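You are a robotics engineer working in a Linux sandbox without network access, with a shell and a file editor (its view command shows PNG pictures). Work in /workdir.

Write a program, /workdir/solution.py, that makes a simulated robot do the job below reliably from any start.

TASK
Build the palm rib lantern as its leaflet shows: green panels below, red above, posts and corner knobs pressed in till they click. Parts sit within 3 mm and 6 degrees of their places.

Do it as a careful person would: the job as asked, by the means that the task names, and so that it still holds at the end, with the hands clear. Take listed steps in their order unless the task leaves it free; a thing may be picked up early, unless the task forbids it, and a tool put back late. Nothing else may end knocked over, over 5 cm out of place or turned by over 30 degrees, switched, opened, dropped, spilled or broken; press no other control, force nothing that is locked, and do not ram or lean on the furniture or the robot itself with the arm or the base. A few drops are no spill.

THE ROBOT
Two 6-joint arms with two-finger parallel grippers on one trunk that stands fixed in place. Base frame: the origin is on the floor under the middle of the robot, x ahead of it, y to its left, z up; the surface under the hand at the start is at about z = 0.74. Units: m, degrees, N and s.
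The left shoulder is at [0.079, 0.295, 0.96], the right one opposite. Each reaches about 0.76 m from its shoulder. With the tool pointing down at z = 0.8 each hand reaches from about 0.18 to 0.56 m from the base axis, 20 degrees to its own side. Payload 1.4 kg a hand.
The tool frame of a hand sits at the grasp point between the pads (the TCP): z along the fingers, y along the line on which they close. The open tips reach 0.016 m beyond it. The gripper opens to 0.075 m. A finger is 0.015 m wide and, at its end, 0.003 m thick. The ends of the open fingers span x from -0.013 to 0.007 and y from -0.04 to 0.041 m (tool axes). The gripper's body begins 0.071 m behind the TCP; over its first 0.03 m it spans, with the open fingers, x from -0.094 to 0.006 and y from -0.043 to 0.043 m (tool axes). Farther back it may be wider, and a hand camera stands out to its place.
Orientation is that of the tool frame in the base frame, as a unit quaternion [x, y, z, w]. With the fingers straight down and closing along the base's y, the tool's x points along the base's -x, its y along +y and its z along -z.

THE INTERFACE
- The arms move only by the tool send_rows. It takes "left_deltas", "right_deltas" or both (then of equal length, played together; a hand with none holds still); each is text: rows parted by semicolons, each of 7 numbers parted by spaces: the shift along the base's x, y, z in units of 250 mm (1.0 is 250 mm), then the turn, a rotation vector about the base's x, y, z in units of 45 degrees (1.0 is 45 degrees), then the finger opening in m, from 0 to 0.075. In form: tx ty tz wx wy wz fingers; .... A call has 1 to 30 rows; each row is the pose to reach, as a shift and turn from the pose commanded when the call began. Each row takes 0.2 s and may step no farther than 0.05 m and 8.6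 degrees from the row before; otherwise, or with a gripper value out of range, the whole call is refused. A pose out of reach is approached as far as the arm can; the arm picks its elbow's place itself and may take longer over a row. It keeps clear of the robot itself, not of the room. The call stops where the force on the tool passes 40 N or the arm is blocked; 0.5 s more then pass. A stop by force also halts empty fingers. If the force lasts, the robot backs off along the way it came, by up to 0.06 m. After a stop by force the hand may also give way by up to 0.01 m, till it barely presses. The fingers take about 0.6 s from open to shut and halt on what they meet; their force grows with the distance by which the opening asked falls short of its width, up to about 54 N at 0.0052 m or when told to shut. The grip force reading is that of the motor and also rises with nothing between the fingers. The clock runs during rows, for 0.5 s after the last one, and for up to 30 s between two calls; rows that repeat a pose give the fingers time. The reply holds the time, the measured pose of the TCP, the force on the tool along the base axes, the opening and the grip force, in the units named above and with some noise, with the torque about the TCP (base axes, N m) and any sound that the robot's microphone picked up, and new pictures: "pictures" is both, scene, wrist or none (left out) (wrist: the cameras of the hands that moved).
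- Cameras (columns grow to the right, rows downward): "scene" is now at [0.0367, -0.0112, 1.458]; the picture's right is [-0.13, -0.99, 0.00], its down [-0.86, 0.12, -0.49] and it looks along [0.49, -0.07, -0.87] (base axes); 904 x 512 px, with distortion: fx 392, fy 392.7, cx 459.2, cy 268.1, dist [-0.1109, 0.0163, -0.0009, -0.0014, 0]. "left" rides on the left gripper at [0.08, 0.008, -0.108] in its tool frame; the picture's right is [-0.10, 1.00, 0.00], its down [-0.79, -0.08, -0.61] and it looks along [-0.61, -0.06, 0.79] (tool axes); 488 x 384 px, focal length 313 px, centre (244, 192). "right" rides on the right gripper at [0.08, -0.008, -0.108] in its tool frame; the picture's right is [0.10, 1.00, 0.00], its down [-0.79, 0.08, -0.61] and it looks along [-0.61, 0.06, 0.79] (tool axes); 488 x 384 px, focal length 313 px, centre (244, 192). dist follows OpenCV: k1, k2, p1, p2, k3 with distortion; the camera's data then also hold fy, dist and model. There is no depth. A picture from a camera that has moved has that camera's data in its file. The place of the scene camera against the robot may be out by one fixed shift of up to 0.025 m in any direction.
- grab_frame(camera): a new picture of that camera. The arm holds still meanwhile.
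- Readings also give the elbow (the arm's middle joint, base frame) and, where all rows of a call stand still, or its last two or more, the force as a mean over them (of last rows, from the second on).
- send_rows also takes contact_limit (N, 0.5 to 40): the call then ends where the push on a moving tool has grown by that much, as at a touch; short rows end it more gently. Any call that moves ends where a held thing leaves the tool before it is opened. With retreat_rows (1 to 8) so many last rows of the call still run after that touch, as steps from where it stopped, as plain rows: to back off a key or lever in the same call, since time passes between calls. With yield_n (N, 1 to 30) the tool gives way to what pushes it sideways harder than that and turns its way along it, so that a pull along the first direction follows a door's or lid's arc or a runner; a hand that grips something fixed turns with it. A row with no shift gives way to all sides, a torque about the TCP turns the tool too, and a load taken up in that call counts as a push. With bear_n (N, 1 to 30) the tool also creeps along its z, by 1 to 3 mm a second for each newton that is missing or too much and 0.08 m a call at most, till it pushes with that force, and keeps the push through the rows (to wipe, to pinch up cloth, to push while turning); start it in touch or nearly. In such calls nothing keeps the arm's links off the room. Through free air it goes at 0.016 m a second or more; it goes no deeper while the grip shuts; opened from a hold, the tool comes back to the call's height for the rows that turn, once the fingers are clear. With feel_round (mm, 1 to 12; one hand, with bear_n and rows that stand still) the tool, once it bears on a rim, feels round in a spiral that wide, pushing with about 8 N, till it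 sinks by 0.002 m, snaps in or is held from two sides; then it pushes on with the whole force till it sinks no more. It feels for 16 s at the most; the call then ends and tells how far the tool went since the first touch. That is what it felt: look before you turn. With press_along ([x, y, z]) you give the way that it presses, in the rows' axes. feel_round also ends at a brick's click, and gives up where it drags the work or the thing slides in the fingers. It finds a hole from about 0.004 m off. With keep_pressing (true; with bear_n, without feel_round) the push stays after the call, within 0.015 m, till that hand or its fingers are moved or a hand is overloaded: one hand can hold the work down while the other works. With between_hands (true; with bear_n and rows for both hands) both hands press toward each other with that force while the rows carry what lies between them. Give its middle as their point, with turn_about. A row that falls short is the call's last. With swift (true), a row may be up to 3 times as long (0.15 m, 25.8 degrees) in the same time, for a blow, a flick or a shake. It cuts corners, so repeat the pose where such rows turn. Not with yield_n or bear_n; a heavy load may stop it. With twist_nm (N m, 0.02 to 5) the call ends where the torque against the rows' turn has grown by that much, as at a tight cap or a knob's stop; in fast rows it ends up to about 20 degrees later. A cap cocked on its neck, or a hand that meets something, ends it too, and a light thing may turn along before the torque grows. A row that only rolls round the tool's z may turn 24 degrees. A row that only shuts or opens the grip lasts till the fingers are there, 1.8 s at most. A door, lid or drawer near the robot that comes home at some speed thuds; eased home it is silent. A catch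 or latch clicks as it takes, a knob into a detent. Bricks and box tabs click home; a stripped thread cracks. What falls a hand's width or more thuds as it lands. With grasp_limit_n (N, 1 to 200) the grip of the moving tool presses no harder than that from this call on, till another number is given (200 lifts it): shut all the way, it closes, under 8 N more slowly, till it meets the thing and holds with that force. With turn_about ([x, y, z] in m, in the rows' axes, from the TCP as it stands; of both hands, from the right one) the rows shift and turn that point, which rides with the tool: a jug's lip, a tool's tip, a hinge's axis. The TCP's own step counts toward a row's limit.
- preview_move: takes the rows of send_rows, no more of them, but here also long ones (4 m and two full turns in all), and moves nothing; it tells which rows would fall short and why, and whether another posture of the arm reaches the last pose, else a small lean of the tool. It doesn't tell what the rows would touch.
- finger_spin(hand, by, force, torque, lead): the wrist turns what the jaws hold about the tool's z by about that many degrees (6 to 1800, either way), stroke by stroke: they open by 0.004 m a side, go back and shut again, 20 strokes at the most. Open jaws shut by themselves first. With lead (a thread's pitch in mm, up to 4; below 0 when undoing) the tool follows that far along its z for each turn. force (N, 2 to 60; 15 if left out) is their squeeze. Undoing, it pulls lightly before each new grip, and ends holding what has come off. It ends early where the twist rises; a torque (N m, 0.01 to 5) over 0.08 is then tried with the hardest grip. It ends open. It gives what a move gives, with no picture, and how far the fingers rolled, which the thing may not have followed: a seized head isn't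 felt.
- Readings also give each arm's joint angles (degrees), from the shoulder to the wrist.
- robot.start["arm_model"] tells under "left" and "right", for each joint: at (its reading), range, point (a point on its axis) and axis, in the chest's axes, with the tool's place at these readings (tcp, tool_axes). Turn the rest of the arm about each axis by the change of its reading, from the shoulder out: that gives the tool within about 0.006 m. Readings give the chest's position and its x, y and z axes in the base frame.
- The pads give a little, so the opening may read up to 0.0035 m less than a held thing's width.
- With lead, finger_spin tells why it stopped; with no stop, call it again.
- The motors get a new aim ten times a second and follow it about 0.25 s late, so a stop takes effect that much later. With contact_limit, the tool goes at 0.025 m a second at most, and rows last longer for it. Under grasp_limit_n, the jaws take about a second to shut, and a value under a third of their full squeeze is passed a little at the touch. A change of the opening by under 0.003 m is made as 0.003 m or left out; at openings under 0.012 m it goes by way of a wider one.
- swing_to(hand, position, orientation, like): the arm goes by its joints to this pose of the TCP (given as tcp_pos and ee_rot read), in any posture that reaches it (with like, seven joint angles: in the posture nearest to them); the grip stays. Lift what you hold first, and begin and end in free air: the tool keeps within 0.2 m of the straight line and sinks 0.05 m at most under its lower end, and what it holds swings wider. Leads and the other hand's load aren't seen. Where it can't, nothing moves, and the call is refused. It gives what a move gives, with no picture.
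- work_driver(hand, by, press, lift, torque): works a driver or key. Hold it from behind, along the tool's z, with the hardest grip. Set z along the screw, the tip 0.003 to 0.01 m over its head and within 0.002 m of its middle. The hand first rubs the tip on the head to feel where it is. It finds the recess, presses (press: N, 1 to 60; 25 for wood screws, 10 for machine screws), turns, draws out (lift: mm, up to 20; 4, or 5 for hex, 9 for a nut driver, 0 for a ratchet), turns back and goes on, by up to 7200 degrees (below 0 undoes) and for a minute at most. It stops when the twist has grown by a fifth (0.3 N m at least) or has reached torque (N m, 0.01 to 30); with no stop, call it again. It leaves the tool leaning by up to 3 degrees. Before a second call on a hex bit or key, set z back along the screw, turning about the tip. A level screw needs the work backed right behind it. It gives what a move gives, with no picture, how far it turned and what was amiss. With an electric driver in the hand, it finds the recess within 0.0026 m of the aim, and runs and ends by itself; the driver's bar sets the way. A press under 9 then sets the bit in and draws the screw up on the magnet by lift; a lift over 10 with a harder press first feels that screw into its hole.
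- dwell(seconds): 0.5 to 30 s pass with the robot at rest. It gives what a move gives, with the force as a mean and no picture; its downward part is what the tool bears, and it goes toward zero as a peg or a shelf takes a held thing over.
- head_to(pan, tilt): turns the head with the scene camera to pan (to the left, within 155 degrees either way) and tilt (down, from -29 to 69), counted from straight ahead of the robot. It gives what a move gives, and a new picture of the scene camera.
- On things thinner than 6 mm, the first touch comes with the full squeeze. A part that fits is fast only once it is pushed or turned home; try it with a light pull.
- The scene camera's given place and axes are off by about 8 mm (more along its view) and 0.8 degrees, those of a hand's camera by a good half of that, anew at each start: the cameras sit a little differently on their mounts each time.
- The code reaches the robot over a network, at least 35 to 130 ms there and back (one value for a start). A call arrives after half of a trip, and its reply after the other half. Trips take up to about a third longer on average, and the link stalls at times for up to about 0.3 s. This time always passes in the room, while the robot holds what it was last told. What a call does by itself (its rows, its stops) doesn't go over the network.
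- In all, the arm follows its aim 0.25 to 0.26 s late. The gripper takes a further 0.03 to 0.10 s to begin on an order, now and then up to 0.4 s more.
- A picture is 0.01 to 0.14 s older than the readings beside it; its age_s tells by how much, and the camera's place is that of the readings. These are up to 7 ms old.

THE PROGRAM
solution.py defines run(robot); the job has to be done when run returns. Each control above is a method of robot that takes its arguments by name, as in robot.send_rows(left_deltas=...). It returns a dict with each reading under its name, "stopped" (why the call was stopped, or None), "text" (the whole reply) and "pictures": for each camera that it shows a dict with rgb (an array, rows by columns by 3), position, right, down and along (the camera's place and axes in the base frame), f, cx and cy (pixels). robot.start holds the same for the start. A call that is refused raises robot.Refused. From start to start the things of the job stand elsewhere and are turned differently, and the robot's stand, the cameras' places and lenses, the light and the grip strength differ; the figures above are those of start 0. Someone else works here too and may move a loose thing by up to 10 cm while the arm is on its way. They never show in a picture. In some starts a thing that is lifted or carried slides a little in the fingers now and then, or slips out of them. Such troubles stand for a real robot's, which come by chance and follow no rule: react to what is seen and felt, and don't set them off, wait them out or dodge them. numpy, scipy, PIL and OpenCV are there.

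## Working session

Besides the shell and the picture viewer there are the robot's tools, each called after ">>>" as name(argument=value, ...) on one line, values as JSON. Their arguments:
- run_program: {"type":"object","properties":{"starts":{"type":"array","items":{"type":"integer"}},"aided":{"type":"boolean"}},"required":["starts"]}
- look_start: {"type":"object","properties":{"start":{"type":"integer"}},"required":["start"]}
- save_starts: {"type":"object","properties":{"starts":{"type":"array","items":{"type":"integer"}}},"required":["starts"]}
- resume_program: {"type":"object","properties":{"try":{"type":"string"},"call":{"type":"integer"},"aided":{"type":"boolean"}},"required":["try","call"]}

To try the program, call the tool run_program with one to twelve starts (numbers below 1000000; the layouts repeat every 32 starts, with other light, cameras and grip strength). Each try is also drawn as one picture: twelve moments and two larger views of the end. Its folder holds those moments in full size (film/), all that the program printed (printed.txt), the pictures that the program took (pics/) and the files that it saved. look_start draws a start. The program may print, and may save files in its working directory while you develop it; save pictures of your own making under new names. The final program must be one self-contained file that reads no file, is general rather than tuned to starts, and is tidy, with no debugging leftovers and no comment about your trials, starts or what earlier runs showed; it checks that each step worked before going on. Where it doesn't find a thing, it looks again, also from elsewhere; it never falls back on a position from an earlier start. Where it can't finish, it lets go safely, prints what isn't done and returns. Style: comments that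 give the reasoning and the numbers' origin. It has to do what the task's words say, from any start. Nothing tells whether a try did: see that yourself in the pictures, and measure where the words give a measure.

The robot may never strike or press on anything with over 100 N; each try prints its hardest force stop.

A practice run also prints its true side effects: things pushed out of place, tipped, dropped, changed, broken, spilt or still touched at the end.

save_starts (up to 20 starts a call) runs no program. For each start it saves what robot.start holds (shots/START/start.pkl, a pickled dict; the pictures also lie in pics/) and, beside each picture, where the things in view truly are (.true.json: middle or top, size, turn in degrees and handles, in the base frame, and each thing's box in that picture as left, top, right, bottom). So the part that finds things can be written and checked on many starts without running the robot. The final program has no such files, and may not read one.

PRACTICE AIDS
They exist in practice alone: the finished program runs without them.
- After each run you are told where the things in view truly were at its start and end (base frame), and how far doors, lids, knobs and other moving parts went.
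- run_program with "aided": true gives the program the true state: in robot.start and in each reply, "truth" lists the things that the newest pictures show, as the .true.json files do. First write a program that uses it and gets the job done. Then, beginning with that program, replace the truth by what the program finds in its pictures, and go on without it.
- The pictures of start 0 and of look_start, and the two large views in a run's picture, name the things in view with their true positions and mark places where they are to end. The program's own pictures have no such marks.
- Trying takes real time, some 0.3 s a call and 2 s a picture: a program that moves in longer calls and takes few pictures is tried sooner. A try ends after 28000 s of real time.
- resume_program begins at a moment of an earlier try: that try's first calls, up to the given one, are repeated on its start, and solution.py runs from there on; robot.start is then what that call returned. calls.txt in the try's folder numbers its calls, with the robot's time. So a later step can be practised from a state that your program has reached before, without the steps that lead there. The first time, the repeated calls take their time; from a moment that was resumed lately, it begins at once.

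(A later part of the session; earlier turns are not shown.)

```bash
cd /workdir; cat src/p3_vision.py
```

```text
# -------------------------------------------------------------------------------------- vision

def step_up(value, low, high):
    return np.clip((value - low) / (high - low), 0, 1)


def colour_shares(rgb):
    """How well each pixel fits each colour class, from 0 to 1.

    In the plane of log(R/G) and log(G/B) a material keeps its direction from light to shade: red
    weave lies at 15 degrees, brown wood at 40, pale wood at 68, green weave at 112, the table at 220.
    """
    smooth = cv2.GaussianBlur(rgb, (0, 0), 0.6)
    logs = np.log(smooth + 6)
    a, b = logs[..., 0] - logs[..., 1], logs[..., 1] - logs[..., 2]
    hue, strength = np.degrees(np.arctan2(b, a) + np.pi / 3) % 360 - 60, np.hypot(a, b)
    brightness = smooth.mean(2)

    def hues(low, high, least):
        return step_up(hue, low - 4, low + 4) * step_up(hue, high + 4, high - 4) * step_up(strength, least / 2, least * 1.5)

    blue = hues(185, 260, 0.12)
    table = np.median(brightness[blue > 0.9]) if (blue > 0.9).mean() > 0.01 else 130.0
    grey = step_up(strength, 0.3, 0.15)
    return np.stack([blue, hues(-10, 52, 0.12), hues(52, 90, 0.22), hues(90, 150, 0.25), hues(-10, 28, 0.3),
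                     grey * (1 - blue) * step_up(brightness, 0.5 * table, 0.8 * table),
                     step_up(strength, 0.4, 0.25) * step_up(brightness, 0.85 * table, 0.65 * table)]).astype(np.float32)


class Picture:
    def __init__(self, data):
        self.rgb = data["rgb"].astype(np.float32)
        self.shares = colour_shares(self.rgb)
        self.size = np.array(self.rgb.shape[1::-1])
        self.focal = np.array([data["f"], data.get("fy", data["f"])])
        self.centre = np.array([data["cx"], data["cy"]]) - 0.5  # the cameras count from a pixel's corner
        self.distortion = data.get("dist", np.zeros(5))
        self.given = shift(*data["position"])
        self.given[:3, :3] = Rotation.from_matrix(np.c_[data["right"], data["down"], data["along"]]).as_matrix()
        self.blinds = np.zeros((0, 4))  # balls over the arms that stand in the picture

    def project(self, points):
        """Pixels of points in the camera's frame; points behind or far beside it land outside."""
        depth = np.maximum(points[..., 2], 1e-6)
        x, y = np.clip(points[..., 0] / depth, -1.8, 1.8), np.clip(points[..., 1] / depth, -1.8, 1.8)
        k1, k2, p1, p2, k3 = self.distortion
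        if k1:
            r = x * x + y * y
            radial = 1 + r * (k1 + r * (k2 + r * k3))
            x, y = x * radial + 2 * p1 * x * y + p2 * (r + 2 * x * x), y * radial + 2 * p2 * x * y + p1 * (r + 2 * y * y)
        return np.stack([x, y], -1) * self.focal + self.centre

    def shows(self, pixels, border=5):
        return ((pixels > border) & (pixels < self.size - 1 - border)).all(-1)

    def shares_at(self, points, *colours, layers=None):
        """The shares of the given colour classes at the points; 0 outside the picture."""
        pixels = self.project(points)
        u, v = np.moveaxis(np.clip(np.rint(pixels), 0, self.size - 1).astype(int), -1, 0)
        shown = self.shows(pixels, 0)
        return [(self.shares if layers is None else layers)[colour, v, u] * shown for colour in colours]

    def covered(self, things, camera):
        """Mask of the pixels that these things account for, with a rim of one pixel."""
        mask = np.zeros(self.rgb.shape[:2], np.uint8)
        for thing in things:
            for solid in thing.kind.solids:
                corners = carry(inverse(camera) @ thing.pose, solid.corners)
                if corners[:, 2].min() > 0.01:
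                    cv2.fillConvexPoly(mask, cv2.convexHull(np.rint(self.project(corners)).astype(np.int32)), 1)
        return cv2.dilate(mask, np.ones((3, 3), np.uint8))

    def border(self, own, behind, inner, outer):
        """How much the pairs of points look like a thing of one class ending before another.

        Deep shade takes the colour out of wood, so the end of the background counts as well.
        """
        own_in, behind_in = self.shares_at(inner, own, behind)
        own_out, behind_out = self.shares_at(outer, own, behind)
        return np.maximum(own_in * (1 - own_out), 0.6 * behind_out * (1 - behind_in))

    def colour(self, points):
        """Interpolated RGB at points of shape (rows, columns, 3)."""
        return cv2.remap(self.rgb, self.project(points).astype(np.float32), None, cv2.INTER_LINEAR,
                         borderMode=cv2.BORDER_REPLICATE)


def first_hits(things, eye, targets):
    """Casts rays from the eye through the targets.

    Returns how far each gets, as a share of the way to its target, and the colour and the index
    of the thing that it meets (-1 for none).
    """
    way, colour, met = np.full(len(targets), np.inf), np.full(len(targets), -1), np.full(len(targets), -1)
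    for index, thing in enumerate(things):
        to_local = inverse(thing.pose)
        origin = carry(to_local, eye[None])[0]
        rays = carry(to_local, targets) - origin
        heading = unit(rays)
        if not (length(np.cross(heading, origin)) < thing.kind.radius).any():
            continue
        for solid in thing.kind.solids:
            near = np.flatnonzero(length(np.cross(heading, solid.centre - origin)) < solid.radius)
            rate = rays[near] @ solid.planes[:, :3].T + 1e-12
            crossing = -(solid.planes[:, :3] @ origin + solid.planes[:, 3]) / rate
            enters, leaves = np.where(rate < 0, crossing, 0).max(1), np.where(rate > 0, crossing, np.inf).min(1)
            hit = (enters < leaves) & (enters < way[near])
            way[near[hit]], colour[near[hit]], met[near[hit]] = enters[hit], solid.colour, index
    return way, colour, met


def behind_balls(balls, eye, targets):
    """Whether the way from the eye to each target passes through one of the balls."""
    rays, centres = targets - eye, balls[:, :3] - eye
    nearest = np.clip(rays @ centres.T / (rays ** 2).sum(1)[:, None], 0, 1)
    return (length(nearest[..., None] * rays[:, None] - centres) < balls[:, 3]).any(1)


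def edge_frames(kind, eyes, focal):
    """For eye(s) in the kind's frame: which edge samples are outline, which are creases facing the
    eye, and the step in space that moves each of them outward by one pixel."""
    view = kind.points - eyes[..., None, :]
    one, other = (view * kind.one_face).sum(-1) < 0, (view * kind.other_face).sum(-1) < 0
    out = unit(np.cross(kind.steps, view))
    out *= np.where((out * (kind.one_face + kind.other_face)).sum(-1) < 0, -1, 1)[..., None]
    return one != other, one & other & kind.creases, out * length(view)[..., None] / focal


class Outline:
    """The edge samples of a thing that a camera should see, in the thing's own frame.

    Samples are 'bold' where the colour class changes across the edge: those cannot be taken for a
    shadow's edge, so they alone decide whether the thing is there.
    """

    def __init__(self, thing, others, picture, camera):
        kind, pose = thing.kind, thing.pose
        seen = inverse(camera) @ pose
        eye = inverse(seen)[:3, 3]
        outline, crease, out = edge_frames(kind, eye, picture.focal[0])
        keep = np.flatnonzero((outline | crease) & picture.shows(picture.project(carry(seen, kind.points))))
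        points, out = kind.points[keep], out[keep]
        lifted = points + 0.3 * MM * unit(kind.one_face + kind.other_face)[keep]
        probes = carry(pose, np.vstack([lifted, points - 1.5 * out, points + 2.5 * out]))
        things = [thing] + [other for other in others if other is not thing]
        way, colour, met = (a.reshape(3, -1) for a in first_hits(things, camera[:3, 3], probes))
        clear = (way[0] > 0.995) & ((way[1:] > 0.99) | (met[1:] == 0)).all(0)
        clear &= ~behind_balls(picture.blinds, camera[:3, 3], probes[:len(keep)])
        bold = outline[keep] & (colour[1] == kind.colours[keep]) & (colour[2] != colour[1])
        steps = kind.steps[keep]
        pixels = length(np.cross(steps, unit(points - eye))) / length(out)
        self.points, self.out, self.bold = points[clear], out[clear], bold[clear]
        self.along = unit(steps[clear]) * length(self.out)[:, None]
        self.colours, self.pixels = kind.colours[keep][clear], pixels[clear]
        self.behind = np.where(colour[2] < 0, BLUE, colour[2])[clear]

    def telling(self):
        return self.pixels[self.bold].sum() + 0.2 * self.pixels.sum() > 25

    def search(self, picture, seen, covariance, rng):
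        """The twist within the covariance that best lays the bold edges on changes of colour.

        Random guesses are drawn ever closer round the best ones, with ever finer probes.
        """
        chosen = rng.permutation(np.flatnonzero(self.bold))[:120]
        points, out = self.points[chosen], self.out[chosen]
        values, vectors = np.linalg.eigh(covariance)
        root = vectors * np.sqrt(np.maximum(values, 0))
        mean, scatter = np.zeros(6), 1.4 * np.eye(6)
        for _ in range(6):
            draws = np.vstack([mean, mean + rng.standard_normal((1200, 6)) @ scatter.T])
            poses = seen @ nudge(draws @ root.T)
            probe = np.clip(self.doubt(root @ scatter @ scatter.T @ root.T) / 4, 1.8, 8)
            score = picture.border(self.colours[chosen], self.behind[chosen], carry(poses, points - probe * out),
                                   carry(poses, points + probe * out)).mean(1)
            best = draws[np.argsort((draws ** 2).sum(1) / 2 - 60 * score)[:30]]
            mean = best[0]
            scatter = np.linalg.cholesky(0.8 * np.cov(best.T) + 0.1 * scatter @ scatter.T)
        return root @ mean

    def slopes(self):
        """Pixels by which each sample moves outward, per unit of the thing's twist."""
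        gradient = self.out / (self.out ** 2).sum(1)[:, None]
        return np.c_[gradient, np.cross(self.points, gradient)]

    def doubt(self, covariance):
        """How many pixels the less certain edges may be off."""
        slopes = self.slopes()
        return np.sqrt(np.percentile(((slopes @ covariance) * slopes).sum(1), 80))

    def match(self, picture, seen, reach):
        """Each sample's offset to the likeliest edge within reach (pixels), and whether it has one."""
        steps = np.arange(-reach - 0.5, reach + 0.6, 0.5)
        lines = self.points[:, None] + self.out[:, None] * steps[:, None]

        def moved(by):
            return carry(seen, lines + by[:, None])

        middle = sum(picture.colour(moved(self.along * k + self.out * 0.5))
                     - picture.colour(moved(self.along * k - self.out * 0.5)) for k in (-1.2, 0, 1.2)) / 3
        slope = length(middle)
        contrast = slope / (picture.colour(moved(0 * self.out)).mean(2) + 40)
        border = picture.border(self.colours[:, None], self.behind[:, None], moved(-1.8 * self.out), moved(2.2 * self.out))
        score = np.minimum(contrast, 0.4) * np.where(self.bold[:, None], np.maximum(border, 0.05), 0.3)
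        before, peak, after = slope[:, :-2], slope[:, 1:-1], slope[:, 2:]
        score = score[:, 1:-1] * ((peak >= before) & (peak > after))
        rows, best = np.arange(len(lines)), (score * np.exp(-(steps[1:-1] / reach) ** 2)).argmax(1)
        between = 0.25 * (before - after) / np.minimum(before - 2 * peak + after, -1e-6)
        return steps[best + 1] + between[rows, best], score[rows, best] > 0.025

    def fit(self, picture, seen, covariance, twist):
        """Refines the twist.  Returns it, the normal equations of the edges, and the share that fits."""
        slopes = self.slopes()
        # Neighbouring samples err alike, so every 12 pixels of edge count as one look good to 0.4 pixels.
        worth = np.minimum(self.pixels / 12, 1) / 0.4 ** 2 * np.where(self.bold, 1, 0.5)
        for reach, tolerance in ((4, 2.0), (3, 1.2), (2, 0.8), (2, 0.8)):
            offsets, found = self.match(picture, seen @ nudge(twist), reach)
            wanted = offsets + slopes @ twist
            for _ in range(3):
                weights = found * worth / (1 + ((wanted - slopes @ twist) / tolerance) ** 2) ** 2
                information, pull = slopes.T * weights @ slopes, slopes.T * weights @ wanted
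                twist = covariance @ np.linalg.solve(np.eye(6) + information @ covariance, pull)
        fits = found & (np.abs(wanted - slopes @ twist) < 1.2)
        return twist, information, pull, np.average(fits, weights=self.pixels * np.where(self.bold, 1, 0.1))


def propose(kind, rests, picture, camera, known, area):
    """Likely poses of a kind of thing on the table, best first, each with a score from 0 to 1.

    rests are the ways in which it may lie at the origin, area the ranges of x and y.  A pose scores
    where its outline parts the thing's colour from the table's, or from a thing that is known.
    """
    size, to_camera = np.ptp(kind.cloud, axis=0).max(), inverse(camera)
    tile = max(0.048, size / 2)
    covered = picture.covered(known, camera)
    layers = np.stack([picture.shares[kind.colour] * (1 - covered), np.maximum(picture.shares[BLUE], 0.5 * covered), covered])
    within = np.array(box(*[np.arange(-tile / 2, tile / 2, max(0.004, size / 35))] * 2, [0]))
    found = []
    for centre in np.array(box(*[np.arange(low + tile / 2, high + tile / 2, tile) for low, high in area], [TABLE])):
        # Most tiles can be passed over, as they show too little of the colour for the thing's size.
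        around = within[:, None] * max(1.5, 1.2 * size / tile) + centre + np.outer([0, 0.5, 1], Z) * min(size, 0.03)
        if picture.shares_at(carry(to_camera, around), 0, layers=layers)[0].mean() < min(0.2, 8 * size ** 2):
            continue
        for rest in rests:
            pose = shift(*centre) @ rest
            outline = Outline(SimpleNamespace(kind=kind, pose=pose), [], picture, camera)
            chosen = np.flatnonzero(outline.bold & (outline.colours == kind.colour) & (outline.behind == BLUE))
            chosen = chosen[::1 + len(chosen) // 50]
            if len(chosen) < 6:
                continue
            probe = outline.out[chosen] * (3 if size > 0.07 else 1.5)
            inner, outer = (carry(to_camera, carry(pose, outline.points[chosen] + k * probe) + within[:, None])
                            for k in (-1, 1.3))
            own, hidden = picture.shares_at(inner, 0, 2, layers=layers)
            table, = picture.shares_at(outer, 1, layers=layers)
            weights = outline.pixels[chosen] + 1e-6
            # What known things hide counts neither way, up to a half of the outline.
            scores = (own * table) @ weights / np.maximum((1 - hidden) @ weights, weights.sum() / 2)
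            found.append((scores.max(), shift(*within[scores.argmax()]) @ pose))
    best = []
    for score, pose in sorted(found, key=lambda pair: -pair[0]):
        if all(length(pose[:2, 3] - other[:2, 3]) > 0.02 for _, other in best):
            best.append((score, pose))
    return best
```

```bash
cd /workdir; cat src/p4_world.py
```

```text
# ---------------------------------------------------------------------------- the world's model

class Estimate:
    """Something with unknowns in the filter; slots says where they lie in its state."""

    def __init__(self, world, deviations):
        self.world = world
        self.slots = slice(len(world.covariance), len(world.covariance) + len(deviations))
        world.covariance = np.pad(world.covariance, (0, len(deviations)))
        world.estimates.append(self)
        self.loosen(deviations)

    def loosen(self, deviations):
        self.world.covariance[self.slots, self.slots] += np.diag(np.square(deviations))

    def forget(self, deviations):
        self.world.covariance[self.slots] = self.world.covariance[:, self.slots] = 0
        self.loosen(deviations)


class Thing(Estimate):
    """A rigid thing that rides on its parent: a rack, the base, a hand, a finger's arm or nothing."""

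    def __init__(self, world, kind, local, deviations, parent=None):
        super().__init__(world, deviations)
        self.kind, self.local, self.parent = kind, local, parent
        world.things.append(self)

    @property
    def pose(self):
        return self.local if self.parent is None else self.parent.pose @ self.local

    def jacobian(self):
        """(6, states): the twist of the pose, about the base origin, per error of the state."""
        out = np.zeros((6, len(self.world.covariance))) if self.parent is None else self.parent.jacobian()
        out[:, self.slots] += adjoint(self.pose)
        return out

    def correct(self, change):
        self.local = self.local @ nudge(change)

    def hand_over(self, parent):
        """Gives the thing another parent, and keeps what is known of where it is."""
        pose, before = self.pose, self.jacobian()
        change = np.eye(len(self.world.covariance))
        change[self.slots] = adjoint(inverse(pose)) @ (before if parent is None else before - parent.jacobian())
        self.world.covariance = change @ self.world.covariance @ change.T
        self.parent, self.local = parent, pose if parent is None else inverse(parent.pose) @ pose

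    def loosen_about(self, frame, deviations):
        """Allows for a further twist, with these deviations in the axes of the given pose."""
        root = adjoint(inverse(self.pose) @ frame) * deviations
        self.world.covariance[self.slots, self.slots] += root @ root.T

    def put(self, parent, local, deviations):
        self.parent, self.local = parent, local
        self.forget(deviations)


class Camera(Estimate):
    """A camera whose given pose is off by an unknown twist; it rides on an arm or on the head."""

    def __init__(self, world, deviations, arm=None):
        super().__init__(world, deviations)
        self.arm, self.error, self.given = arm, np.eye(4), np.eye(4)

    @property
    def pose(self):
        pose = self.given @ self.error
        return pose if self.arm is None else self.arm.pose @ pose

    def jacobian(self):
        out = np.zeros((6, len(self.world.covariance))) if self.arm is None else self.arm.jacobian()
        out[:, self.slots] += adjoint(self.pose)
        return out

    def correct(self, change):
        self.error = self.error @ nudge(change)


class Linkage(Estimate):
    """Where an arm's tool truly is.

    Each true joint angle is its reading plus an offset, a sag that grows with the load, backlash
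    on the side that it came from, and a small drift that fades as the arm moves on.  The arm's
    stand also leans and sits a little off.  The priors are the spread seen in calibrations.
    """

    SAG, BACKLASH = np.array([0, 0.05, 0.05, 0.5, 0.6, 0]), np.array([0.12, 0.02, 0, 0.01, 0.01, 0.02])
    DRIFT = np.array([0.04, 0.04, 0.04, 0.06, 0.06, 0.06])
    DEVIATIONS = np.r_[np.full(6, 2.5), [0, 0.08, 0.08, 0.3, 0.5, 0], [0.05] + [0.03] * 5, DRIFT,
                       spread(4 * MM, [0.7, 0.7, 0])]

    def __init__(self, world, side):
        super().__init__(world, self.DEVIATIONS)
        self.side, self.sign = side, SIDES[side]
        self.errors = np.r_[np.zeros(6), self.SAG, self.BACKLASH, np.zeros(6)]
        self.shoulder = self.leaning = shift(*SHOULDER * [1, self.sign, 1])
        self.read, self.slack = None, np.zeros(6)
        self.camera = Camera(world, spread([3.2 * MM, 3.2 * MM, 6.5 * MM], 0.27), self)
        self.fingers = [Thing(world, kind, np.eye(4), np.zeros(6), self) for kind in FINGERS.values()]

    def error_terms(self, joints, slack):
        return np.hstack([np.eye(6), np.diag(gravity_torques(self.sign, joints)), np.diag(slack), np.eye(6)])

    def reading_for(self, joints):
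        return joints - self.error_terms(joints, np.zeros(6)) @ self.errors

    def pose_at(self, joints):
        return self.stand @ tool_pose(self.sign, joints)

    def joints_at(self, pose):
        return joints_for(self.sign, inverse(self.stand) @ pose)

    def correct(self, change):
        self.errors = self.errors + change[:24]
        self.leaning = self.leaning @ nudge(change[24:])
        self.stand = self.leaning @ inverse(self.shoulder)
        self.joints = self.read + self.error_terms(self.read, self.slack) @ self.errors
        self.pose = self.pose_at(self.joints)

    def jacobian(self):
        out = np.zeros((6, len(self.world.covariance)))
        by_joint = adjoint(self.stand) @ joint_twists(self.sign, self.joints)
        out[:, self.slots] = np.c_[by_joint @ np.radians(self.error_terms(self.read, self.slack)), adjoint(self.leaning)]
        return out

    def take_readings(self, reply):
        self.opening = reply[self.side + "_opening"]
        for side, finger in zip(FINGERS, self.fingers):
            finger.local = shift(y=side * self.opening / 2)
        axes = Rotation.from_quat(reply[self.side + "_ee_rot"]).as_matrix()
        self.take_pose(reply[self.side + "_tcp_pos"], axes, np.delete(reply[self.side + "_joint angles"], 2))

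    def take_pose(self, position, axes, coarse_joints):
        """The joints are worked out from the tool's pose, which is given with more digits."""
        self.read_pose = shift(*position)
        self.read_pose[:3, :3] = axes
        read = joints_for(self.sign, self.read_pose)
        if not joint_room(read) > -5:
            read = coarse_joints
        if self.read is not None:
            moved = read - self.read
            self.slack = np.clip(self.slack - moved / self.BACKLASH[0], -1, 1)
            self.fade(np.exp(-np.maximum(np.abs(moved) - 0.12, 0).sum() / 25))  # 0.12: the readings' rounding
        self.read = read
        self.correct(np.zeros(30))

    def fade(self, kept, deviations=DRIFT):
        """Keeps only this share of what was known of the drift."""
        drift, kept = slice(self.slots.start + 18, self.slots.start + 24), kept * np.ones(6)
        self.errors = self.errors * np.r_[np.ones(18), kept]
        self.world.covariance[drift] *= kept[:, None]
        self.world.covariance[:, drift] *= kept
        self.world.covariance[drift, drift] += np.diag((1 - kept ** 2) * deviations ** 2)


class World:
    """One extended Kalman filter over the robot's errors and the poses of all things."""

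    # What the shapes' models and the pictures' edges cannot be trusted below.
    FLOOR = np.diag(spread(0.15 * MM, 0.08) ** 2)

    def __init__(self):
        self.covariance, self.estimates, self.things = np.zeros((0, 0)), [], []
        self.rng = np.random.default_rng(0)

    def relative(self, thing, other):
        """Jacobian and covariance of a thing's twist, in its own axes, against something else."""
        jacobian = adjoint(inverse(thing.pose)) @ (thing.jacobian() - other.jacobian())
        return jacobian, jacobian @ self.covariance @ jacobian.T

    def steer(self, thing, other, twist, information, pull):
        """Moves all estimates to agree with a sighting of the thing, off by about this twist against
        the other.  Returns by how much the covariance may shrink for it."""
        measured = inverse(other.pose) @ thing.pose @ nudge(twist)
        total = np.zeros(len(self.covariance))
        for _ in range(3):  # the first errors are degrees, too large for one linear step
            jacobian, covariance = self.relative(thing, other)
            gain = self.covariance @ jacobian.T @ np.linalg.inv(np.eye(6) + information @ (covariance + self.FLOOR))
            left = twist_of(inverse(thing.pose) @ other.pose @ measured)
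            change = gain @ (pull + information @ (left + jacobian @ total - twist)) - total
            total += change
            for estimate in self.estimates:
                estimate.correct(change[estimate.slots])
        return gain @ information @ (jacobian @ self.covariance)

    def absorb(self, *sighting):
        shrunk = self.covariance - self.steer(*sighting)
        self.covariance = (shrunk + shrunk.T) / 2

    def snapshot(self):
        return self.covariance.copy(), [dict(vars(estimate)) for estimate in self.estimates]

    def restore(self, snapshot):
        self.covariance = snapshot[0].copy()
        for estimate, fields in zip(self.estimates, snapshot[1]):
            vars(estimate).update(fields)

    def observe(self, thing, picture, camera, enough=0.55, doubt=np.inf):
        """Fits a thing in a picture and learns from it if enough of its edges fit.

        Returns the share that fits, or None if too little of the thing should be in view, or if its
        edges are more pixels in doubt than given.
        """
        outline = Outline(thing, self.things, picture, camera.pose)
        covariance = self.relative(thing, camera)[1] + self.FLOOR
        if not outline.telling() or outline.doubt(covariance) > doubt:
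            return None
        seen, twist = inverse(camera.pose) @ thing.pose, np.zeros(6)
        if outline.doubt(covariance) > 1.5 and outline.bold.sum() >= 4:
            twist = outline.search(picture, seen, covariance, self.rng)
            # What hides what is worked out anew, with all else moved as that find suggests.
            before, firm = self.snapshot(), np.linalg.inv(self.FLOOR)
            self.steer(thing, camera, twist, firm, firm @ twist)
            outline = Outline(thing, self.things, picture, camera.pose)
            self.restore(before)
            if not outline.telling():
                return None
        twist, information, pull, share = outline.fit(picture, seen, covariance, twist)
        if twist @ np.linalg.solve(covariance, twist) > 60:  # far beyond what was thought possible
            share = 0.0
        if share >= enough:
            self.absorb(thing, camera, twist, information, pull)
        return share

    def locate(self, thing, rests, picture, camera, area):
        """Looks all over the area for a thing that lies on the table; True if it is there."""
        before = self.snapshot()
        known = [other for other in self.things if other is not thing]
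        tried = []
        for score, pose in propose(thing.kind, rests, picture, camera.pose, known, area)[:3]:
            if score < 0.25:
                break
            # The guess says where it is for this camera; where it is on the table is left open.
            level = adjoint(inverse(pose) @ shift(*pose[:3, 3]))
            thing.put(None, pose, np.zeros(6))
            self.covariance[thing.slots, thing.slots] = level @ np.diag(on_table(0.1, 4 * bool(thing.kind.turns)) ** 2) @ level.T
            back = np.linalg.inv(level)
            self.absorb(thing, camera, np.zeros(6), back.T @ np.diag([1, 1, 0, 0, 0, 0]) @ back / (4 * MM) ** 2, np.zeros(6))
            share = self.observe(thing, picture, camera)
            if share is None:  # mostly hidden, so the colours alone must do
                share = 0.55 * (score > 0.6)
            if share >= 0.55:
                tried.append((share + score, self.snapshot()))
            self.restore(before)
        if tried:
            self.restore(max(tried, key=lambda pair: pair[0])[1])
        return bool(tried)


def on_table(metres, degrees):
    """Deviations of a thing that stands on the table, so can only slide and turn."""
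    return spread([metres, metres, 0.1 * MM], [0.05, 0.05, degrees])


def upright(kind):
    """The ways in which a kind can stand, in steps of 7.5 degrees."""
    return turn("z", np.arange(-180, 180, 7.5) / kind.turns)[::kind.turns] if kind.turns else np.eye(4)[None]
```

```bash
cd /workdir; cat src/p5_motion.py src/p6_bench.py
```

```text
# -------------------------------------------------------------------------------------- motion

FAR = 0.06  # gaps wider than this are not measured
# The robot's own deck, as the hands' cameras show it.
DECK = np.array([block((-300, 152), (-450, 450), (800, 892))])


def block_gaps(blocks, pose, points):
    """Distance from each point to the nearest of the blocks; negative inside."""
    gaps = np.full(len(points), np.inf)
    corners = carry(pose, np.array(box(*zip((blocks[:, :3] - blocks[:, 3:6]).min(0), (blocks[:, :3] + blocks[:, 3:6]).max(0)))))
    near = np.flatnonzero(((points > corners.min(0) - FAR) & (points < corners.max(0) + FAR)).all(1))
    local = carry(inverse(pose), points[near])
    for row in blocks:
        beyond = np.abs(local - row[:3]) - row[3:6] + [row[6], row[6], 0]
        across = length(np.maximum(beyond[:, :2], 0)) + np.minimum(beyond[:, :2].max(1), 0) - row[6]
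        both = np.c_[across, beyond[:, 2]]
        gaps[near] = np.minimum(gaps[near], length(np.maximum(both, 0)) + np.minimum(both.max(1), 0))
    return gaps


def between(start, end, shares):
    """Poses on the straight way from one pose to another."""
    poses = shift(*(start[:3, 3] + np.outer(shares, end[:3, 3] - start[:3, 3])).T)
    whole = Rotation.from_matrix(end[:3, :3] @ start[:3, :3].T).as_rotvec()
    poses[:, :3, :3] = Rotation.from_rotvec(np.outer(shares, whole)).as_matrix() @ start[:3, :3]
    return poses


def ease(share):
    return 0.15 * share + 0.85 * share ** 2 * (3 - 2 * share)


def step_sizes(poses):
    """Metres and degrees from each pose to the next."""
    steps = twist_of(inverse(poses[:-1]) @ poses[1:])
    return length(steps[:, :3]), np.degrees(length(steps[:, 3:]))


class Arm(Linkage):
    """Moves one arm by true poses: it plans round the things and undoes the readings' errors."""

    # Swung out to the side, clear of the scene camera's view and of the other arm.
    PARKED = np.array([-60.0, -10, 100, 80, 90, 0])
    # Shoulder, elbow and wrist with the hand drawn up high over all things.
    RAISED = np.array([-8.0, 75, 75])
    # Shoulder and elbow are shaken against each other, so that the tool itself hardly moves.
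    SHAKE = np.array([1, 1, -1, 1, 1, 1])
    # N m per radian, from the torques read against the joints' lag while pressing.
    STIFFNESS = np.array([80, 80, 80, 10, 10, 10])

    def __init__(self, bench, side):
        super().__init__(bench, side)
        self.bench, self.held, self.other = bench, None, None
        self.take_readings(bench.robot.start)
        self.camera.given = inverse(self.read_pose) @ Picture(bench.robot.start["pictures"][side]).given
        self.command, self.grip, self.astray = self.read_pose, self.opening, False
        self.lead = np.zeros(6)  # how far the joints' command has been found to need to run ahead

    # ---- room

    def gaps(self, joints, opening=None, skip=(), load=None, others=None, higher=0.0):
        """The least gap to anything, for each row of true joint angles and with the arm so much higher.

        load is a kind and its pose in the tool frame, to be carried along.  others are the postures
        of the other arm to allow for, if not the present one.
        """
        joints = np.atleast_2d(joints)
        hand = hand_balls(self.sign, self.opening if opening is None else opening)
        if load:
            hand = np.vstack([hand, np.c_[carry(load[1], load[0].cloud), np.zeros(len(load[0].cloud))]])
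        links = link_balls(self.sign, joints)
        points = np.concatenate([carry(self.pose_at(joints), hand[:, :3]), carry(self.stand, links[:, :10, :3])], 1)
        flat = points.reshape(-1, 3) + higher * Z
        gaps = np.minimum(flat[:, 2] - TABLE, block_gaps(DECK, self.stand, flat) - 0.008)
        low = np.flatnonzero(flat[:, 2] < TABLE + 0.36)
        for thing in self.world.things:
            if len(thing.kind.blocks) and thing not in skip and thing is not self.held:
                gaps[low] = np.minimum(gaps[low], block_gaps(thing.kind.blocks, thing.pose, flat[low]))
        gaps = (gaps.reshape(len(joints), -1) - np.r_[hand[:, 3], links[0, :10, 3]]).min(1)
        return np.minimum(gaps, self.apart(joints, others))

    def apart(self, joints, others=None):
        """The gap to the other arm alone."""
        links = link_balls(self.sign, joints)
        others = link_balls(self.other.sign, self.other.joints if others is None else others).reshape(-1, 4)
        gaps = length(links[:, :, None, :3] - others[:, :3]) - links[:, :, None, 3] - others[:, 3]
        return np.minimum(gaps.min((1, 2)) - 0.005, FAR)

    def blinds(self):
        """Balls over all of the arm but the fingers, whose shape is known better."""
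        hand = hand_balls(self.sign, 0.0)
        hand = np.vstack([hand[hand[:, 3] > 0], np.array(box([-80, -45, -10], [-35, 0, 35], [-88], [25])) * MM])
        links = link_balls(self.sign, self.joints)[:10]
        return np.vstack([np.c_[carry(self.pose, hand[:, :3]), hand[:, 3]], links])

    def load(self):
        return self.held and (self.held.kind, self.held.local)

    def route(self, goal, margin):
        """Corners of a way in joint space to the goal that keeps the margin, except near its ends."""
        start = self.joints
        ends = self.gaps([start, goal], load=self.load())
        places = self.pose_at(np.array([start, goal]))[:, :3, 3]

        def clear(a, b):
            path = a + np.outer(np.linspace(0, 1, 2 + int(np.abs(b - a).max() / 1.5)), b - a)
            away = length(self.pose_at(path)[:, None, :3, 3] - places)
            needed = np.minimum((ends - 1.5 * MM + 0.15 * away).min(1), margin)
            return all((self.gaps(path[k::3], load=self.load()) >= needed[k::3]).all() for k in range(min(3, len(path))))

        def raised(joints, share):
            return np.r_[joints[0], joints[1:4] + share * (self.RAISED - joints[1:4]), joints[4:]]

        def lifted(joints, height):
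            return self.joints_at(shift(z=height) @ self.pose_at(joints))

        def exits(joints):
            """Places to leave this end by, the nearer ones first."""
            tries = [option for k in (1, 2, 3, 4) for option in (lifted(joints, 0.04 * k), raised(joints, k / 4))]
            tries += list(np.array(tries)[[1, 3, 5] * 12] + self.world.rng.normal(0, [15, 10, 15, 20, 15, 25], (36, 6)))
            for option in tries:
                if joint_room(option) > 1 and clear(joints, option):
                    yield option

        if clear(start, goal):
            return [goal]
        outs, ins = [start], [goal]
        for out, into in itertools.zip_longest(exits(start), exits(goal)):
            pairs = []
            if out is not None:
                outs.append(out)
                pairs += [(out, b) for b in ins]
            if into is not None:
                ins.append(into)
                pairs += [(a, into) for a in outs]
            for a, b in sorted(pairs, key=lambda pair: length(pair[0] - pair[1]))[:5]:
                if clear(a, b):
                    return [a] * (a is not start) + [b] * (b is not goal) + [goal]
        raise Trouble(f"no clear way for the {self.side} arm")

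    # ---- moves

    def send(self, poses, grip=None, **options):
        """Plays commanded poses as rows.  Returns the last reply."""
        self.grip = self.grip if grip is None else float(np.clip(grip, 0, 0.075))
        for first in range(0, len(poses), 30):
            part = np.array(poses[first:first + 30])
            turns = Rotation.from_matrix(part[:, :3, :3] @ self.command[:3, :3].T).as_rotvec(degrees=True)
            rows = np.c_[(part[:, :3, 3] - self.command[:3, 3]) / 0.25, turns / 45, np.full(len(part), self.grip)]
            text = "; ".join(" ".join(f"{value:.6f}" for value in row) for row in rows)
            reply = self.bench.call("send_rows", **{self.side + "_deltas": text}, **options)
            self.command = part[-1]
            if reply["stopped"] or any("reach" in key for key in reply):
                # Where the robot has left its command is not told; it lies near the reading.
                self.command, self.astray, self.lead = self.read_pose, True, np.zeros(6)
                break
        return reply

    def regain(self):
        """Ties the command to a known pose again, which only swing_to takes.  Needs free air."""
        if self.astray:
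            self.bench.call("swing_to", hand=self.side, position=self.command[:3, 3].tolist(),
                            orientation=Rotation.from_matrix(self.command[:3, :3]).as_quat().tolist())
            self.astray = False

    def command_for(self, joints):
        if joint_room(joints) < -5:
            raise Trouble(f"out of the {self.side} arm's reach")
        return tool_pose(self.sign, self.reading_for(joints) + self.lead)

    def travel(self, goal, margin=0.03, grip=None):
        """Goes to these true joint angles through free air."""
        self.regain()
        self.lead = np.zeros(6)
        start, poses = joints_for(self.sign, self.command), []
        for corner in self.route(goal, margin):
            corner = self.reading_for(corner)
            for count in itertools.count(2):
                # Easing in and out, and a pause at each corner, keep the lagging arm on its way.
                share = np.linspace(0, 1, count)
                leg = tool_pose(self.sign, start + np.outer(ease(share), corner - start))
                metres, degrees = step_sizes(leg)
                if metres.max() < 0.046 and degrees.max() < 8.2 and metres[-1] < 0.012:
                    break
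            start, poses = corner, poses + list(leg[1:]) + [leg[-1]]
        # For half a second after a brisk stop the hand can be degrees from its reading.
        reply = self.send(poses + poses[-1:] * 2, grip)
        if self.astray:
            raise Trouble(f"the {self.side} arm was stopped on its way: {reply['stopped']}")

    def glide(self, pose, step=0.01, **options):
        """Goes straight to a true pose, by so many metres a row."""
        end = self.command_for(self.joints_at(pose))
        metres, degrees = step_sizes(np.array([self.command, end]))
        count = int(max(metres[0] / step, degrees[0] / 4)) + 1
        return self.send(between(self.command, end, ease(np.r_[1:count + 1, count, count] / count)), **options)

    def set_grip(self, opening, **options):
        return self.send([self.command] * 2, grip=opening, **options)

    def miss(self, pose, points):
        """How far points of the tool are from where they would be at this pose; height counts less."""
        return length((carry(self.pose, points) - carry(pose, points)) * [1, 1, 0.4]).max()

    def strain(self, force):
        """How far the joints' commands must run ahead for the tool to push with this force.

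        The wrist is so soft that a command straight down would bend it and shove the work aside.
        """
        wrench = np.r_[force, np.cross(self.read_pose[:3, 3], force)]
        return np.degrees(joint_twists(self.sign, self.read).T @ wrench / self.STIFFNESS)

    def pulse(self, force):
        """Pushes with a force that swells and ebbs in one call; a strained arm at rest counts as blocked."""
        swell = np.r_[1:11, 10:-1:-1, 0] / 10
        return self.send(tool_pose(self.sign, joints_for(self.sign, self.command) + np.outer(swell, self.strain(force))))

    def shiver(self, poses, amplitudes, push=0.0):
        """Goes along true poses with the joints' commands shaken to and fro by so many degrees, and
        bearing down with so many newtons.

        Friction holds each joint up to 0.6 degrees short of its command.  A shake of that size frees
        them all and hardly shows at the tool.
        """
        joints = self.joints_at(poses)
        if joint_room(joints).min() < -5:
            raise Trouble(f"out of the {self.side} arm's reach")
        shake = np.outer(amplitudes * np.resize([1, 1, -1, -1], len(poses)), self.SHAKE)
        joints = joints + self.reading_for(joints[-1]) - joints[-1] + self.lead + self.strain(-push * Z)
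        self.send(tool_pose(self.sign, np.vstack([joints + shake, joints[-1]])))
        # The shake leaves the backlash somewhere in the middle.
        self.slack = np.zeros(6)
        self.fade([0.3, 0.9, 0.9, 0.9, 0.9, 0.9], np.maximum(self.DRIFT, 0.7 * self.BACKLASH))
        self.correct(np.zeros(30))

    def settle(self, pose, points, within, tries=4):
        """Brings the tool to a true pose close by.  Every move ends with a chance error of about half
        a millimetre, so only a part of what a dying shake leaves is added to the next command."""
        for attempt in range(tries):
            if self.miss(pose, points) < within:
                return
            if attempt:
                self.lead = self.lead + 0.4 * (self.joints_at(pose) - self.joints)
            elif self.miss(pose, points) > 0.006:
                self.glide(pose)
            self.shiver(np.array([pose] * 28), np.linspace(0.7, 0.1, 28))

    def park(self):
        if np.abs(self.joints - self.PARKED).max() > 8:
            self.travel(self.PARKED)


# ------------------------------------------------------------------------- looking at the bench

AREA = ((0.14, 0.80), (-0.72, 0.62))  # all of the table that the hands can reach


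class Bench(World):
    """The robot at its table: it finds the kit, calibrates the arms and keeps track of all parts."""

    def __init__(self, robot):
        super().__init__()
        self.robot = robot
        self.arms = [Arm(self, side) for side in SIDES]
        self.arms[0].other, self.arms[1].other = self.arms[::-1]
        # The scene camera's stated errors, with the lean of the robot's stand on top.
        self.head = Camera(self, spread([15 * MM, 15 * MM, 20 * MM], 1.1))
        self.parts = []  # all that lies on the table or stands in a rack, and the racks
        self.lost = []  # those that are not where they were thought to be
        self.sounds = []
        self.wall = self.overview = self.shots = None

    def call(self, name, **arguments):
        reply = getattr(self.robot, name)(**arguments)
        for arm in self.arms:
            if arm.side + "_tcp_pos" in reply:
                arm.take_readings(reply)
        self.sounds.append(reply.get("heard", ""))
        return reply

    def take_picture(self, camera):
        name = "scene" if camera is self.head else camera.arm.side
        picture = Picture(self.call("grab_frame", camera=name)["pictures"][name])
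        if camera is self.head:
            camera.given = picture.given
        else:  # a picture's axes are given more finely than the tool's, but its place has an offset of its own
            camera.arm.take_pose(camera.arm.read_pose[:3, 3], (picture.given @ inverse(camera.given))[:3, :3], camera.arm.read)
        picture.blinds = np.vstack([arm.blinds() for arm in self.arms if arm is not camera.arm])
        return picture

    def look(self, cameras, *wanted):
        """Takes pictures and fits the things to them, the large and steady ones first.

        Returns for each of the wanted things whether it is there, or None where it is hidden.
        A thing is believed to have shifted or gone only after a pause and a second look.
        """
        steady = [thing for thing in self.of_kind(BASE, FRAME, POST_RACK, PANEL_RACK) if not isinstance(thing.parent, Arm)]
        first = [thing for thing in wanted if thing.kind in FINGERS.values() or thing in steady]
        for again in (False, True):
            self.shots = [(self.take_picture(camera), camera) for camera in cameras]
            before, found = self.snapshot(), {}
            for thing in dict.fromkeys(first + steady + list(wanted)):
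                if thing in self.things and thing in wanted:
                    found[thing] = self.recognise(thing)
                elif thing in self.things:
                    # A corner of a thing that was not aimed at is easily mistaken, so it is not searched for.
                    self.fit_shots(thing, enough=0.8, doubt=4)
            if again or not {"shifted", "gone"} & set(found.values()):
                return [None if found.get(thing) is None else found[thing] != "gone" for thing in wanted]
            self.restore(before)
            self.call("dwell", seconds=1)

    def fit_shots(self, thing, **options):
        return np.array([self.observe(thing, *shot, **options) for shot in self.shots], float)

    def recognise(self, thing):
        """Fits a thing in the last pictures: it is 'there', 'shifted' or 'gone', or hidden (None)."""
        before, height = self.snapshot(), thing.pose[2, 3]
        shares = self.fit_shots(thing)
        shown = ~np.isnan(shares)
        if not shown.any():
            return None
        if shares[shown].mean() < 0.8 and thing in self.parts:
            unmoved = self.snapshot()
            self.restore(before)
            held = isinstance(thing.parent, Arm)
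            if held:
                thing.loosen_about(thing.parent.pose @ shift(*GRIP_POINT), spread([6 * MM, 0.5 * MM, 6 * MM], [3, 10, 3]))
            elif thing.parent in self.of_kind(BASE):
                thing.loosen(spread([3 * MM, 3 * MM, 0.012], 4))
            else:
                (thing.parent or thing).loosen_about(shift(*thing.pose[:3, 3]), on_table(0.012, 8))
            shifted = np.nan_to_num(self.fit_shots(thing))[shown].mean()
            sunk = not held and thing.pose[2, 3] < height - 4 * MM
            if shifted > max(shares[shown].mean() + 0.1, 0.7) and not sunk:
                return "shifted"
            self.restore(unmoved)
        return "there" if shares[shown].max() >= 0.55 else "gone"

    def of_kind(self, *kinds):
        return [thing for thing in self.parts if thing.kind in kinds]

    def add(self, kind, local=np.eye(4), deviations=np.zeros(6), parent=None):
        self.parts.append(Thing(self, kind, local, deviations, parent))
        return self.parts[-1]

    def lose(self, thing):
        if thing not in self.lost:
            self.lost.append(thing)
            self.things.remove(thing)

    def search_picture(self, picture, camera, things, area=AREA):
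        """Looks for lost things on the table, turned as nearly as can be as they were."""
        for thing in list(things):
            kind, contents = thing.kind, [part for part in self.things if part.parent is thing]
            others = self.things = [other for other in self.things if other not in contents] + [thing]
            thing.kind = filled(kind, [(part.kind, part.local) for part in contents])
            found = self.locate(thing, turn("z", yaw_of(thing.pose)) @ upright(kind), picture, camera, area)
            thing.kind, self.things = kind, others[:None if found else -1] + contents
            if found:
                self.lost.remove(thing)

    def survey(self):
        """Finds the kit with the scene camera, with both arms out of the way."""
        for arm in self.arms:
            arm.park()
        self.call("head_to", pan=0, tilt=62)
        picture = self.overview = self.take_picture(self.head)
        rack = self.find_rack(PANEL_RACK, PANELS[GREEN], PANEL_SLOTS, picture)
        for slot in PANEL_SLOTS:
            self.add(self.weave(rack.pose @ slot, picture), slot, spread([1 * MM, 0.6 * MM, 0.1 * MM], [1.2, 0.1, 0.3]), rack)
        rack = self.find_rack(POST_RACK, POST, POST_SLOTS, picture)
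        for slot in POST_SLOTS:
            self.add(POST, slot, spread(0.3 * MM, 0.3), rack)
        # The frame comes before the base, whose outline it shares, and small things come last.
        for kind in [FRAME, BASE, ROOF, CANDLE, CUP] + [KNOB] * 4:
            self.lose(self.add(kind))
            self.search_picture(picture, self.head, self.parts[-1:])
        self.fence(picture)

    def find_rack(self, kind, contents, slots, picture):
        rack = self.add(filled(kind, [(contents, slot) for slot in slots]))
        if not self.locate(rack, upright(kind), picture, self.head, AREA):
            raise Trouble(f"the {kind.name} is not to be seen")
        rack.kind = kind
        return rack

    def weave(self, pose, picture):
        """The kind of the panel at this pose, by the colour of its weave."""
        points = carry(inverse(self.head.pose) @ pose, np.array(box(range(-36, 37, 4), [0], range(26, 44, 3))) * MM)
        green, red = (share.mean() for share in picture.shares_at(points, GREEN, RED))
        if max(green, red) < 0.15:
            raise Trouble("a slot of the panel rack shows no weave")
        return PANELS[GREEN if green > red else RED]

    def fence(self, picture):
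        """Puts a wall where the bare table ends behind the kit: at the leaflet and at others' things."""
        xs, ys = np.arange(0.38, 0.90, 0.005), np.arange(-0.6, 0.6, 0.02)
        points = carry(inverse(self.head.pose), np.array(box(xs, ys, [TABLE])))
        layers = np.stack([picture.shares[BLUE], 1.0 - picture.covered(self.things, self.head.pose)])
        blue, shown = (share.reshape(len(xs), -1) for share in picture.shares_at(points, 0, 1, layers=layers))
        ends = np.full(len(ys), np.inf)
        for i in range(len(xs) - 14, 3, -1):
            begins = (blue[i - 4:i].mean(0) > 0.5) & ((shown * (1 - blue))[i:i + 14].mean(0) > 0.85)
            ends[begins] = xs[i]
        # The posts hide stretches of the leaflet's foot, so each end counts for 6 cm to either side.
        ends = np.array([ends[max(j - 3, 0):j + 4].min() for j in range(len(ys))])
        blocks = [block((x / MM, x / MM + 100), (y / MM - 10, y / MM + 10), (0, 280)) for x, y in zip(ends, ys) if x < 0.8]
        kind = Kind("wall", [Solid(box((0, 1), (0, 1), (-9, -8)), LIGHT, traced=False)], blocks)
        self.wall = self.wall or Thing(self, kind, shift(z=TABLE), np.zeros(6))
        self.wall.kind = kind

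    def bare(self, points, ignoring=()):
        """Whether the last overview shows bare table at the points, or one of the ignored things."""
        picture = self.overview
        layers = np.maximum(picture.shares[BLUE], cv2.dilate(picture.covered(ignoring, self.head.pose), np.ones((5, 5))))
        return picture.shares_at(carry(inverse(self.head.pose), points), 0, layers=layers[None])[0] > 0.5

    def views(self, arm, target, distances, pitches=(-15, 45), aside=0.0, count=400):
        """Random true joint angles from which the arm's camera sees the target clear of the fingers."""
        def draw(low, high):
            return self.rng.uniform(low, high, count)

        heading = np.degrees(np.arctan2(target[1] - arm.sign * SHOULDER[1], target[0] - SHOULDER[0]))
        axes = pointing(heading + draw(-65, 65), draw(*pitches)) @ turn("x", draw(-15, 15))
        mount = arm.camera.given @ arm.camera.error
        # The fingers fill the picture's lower half, so the target is put about 14 degrees above its middle.
        rays = np.c_[draw(-aside, aside), -0.25 + draw(0, aside / 2), np.ones(count)]
        aims = carry(mount, draw(*distances)[:, None] * unit(rays))
        joints = arm.joints_at(shift(*target) @ axes @ shift(*-aims.T))
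        return joints[joint_room(joints) > 8]

    def calibrate(self, arm):
        """Shows the arm's camera the large parts from postures as unlike as can be."""
        arm.other.park()
        targets = [thing for thing in self.of_kind(BASE, FRAME, POST_RACK, PANEL_RACK) if thing not in self.lost
                   and (thing.kind is BASE or arm.sign * thing.pose[1, 3] > 0)]
        targets.sort(key=lambda thing: thing.kind is not BASE)
        visited, seen = [], 0
        for target in (targets * 8)[:8]:
            # At first the hand may be 4 cm from where it is thought to be.
            margin = 0.055 if seen < 2 else 0.03
            views = self.views(arm, target.pose[:3, 3] + 0.02 * Z, (0.2, 0.3))
            novelty = np.min([length(views - joints) for joints in visited], 0) if visited else -length(views[:, 4:] - [90, 0])
            views = views[np.argsort(-novelty)[:60]]
            views = views[arm.gaps(views) >= margin] if len(views) else views
            if not len(views):
                continue
            arm.travel(views[0], margin)
            visited.append(views[0])
            # The fingers, seen a few times, tie the camera to the tool.
            seen += bool(self.look([arm.camera], target, *arm.fingers * (seen < 3))[0])
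            if seen >= 3:
                self.search_picture(*self.shots[0], self.lost)
        if seen < 4:
            raise Trouble(f"the {arm.side} hand's camera does not find the kit")
```

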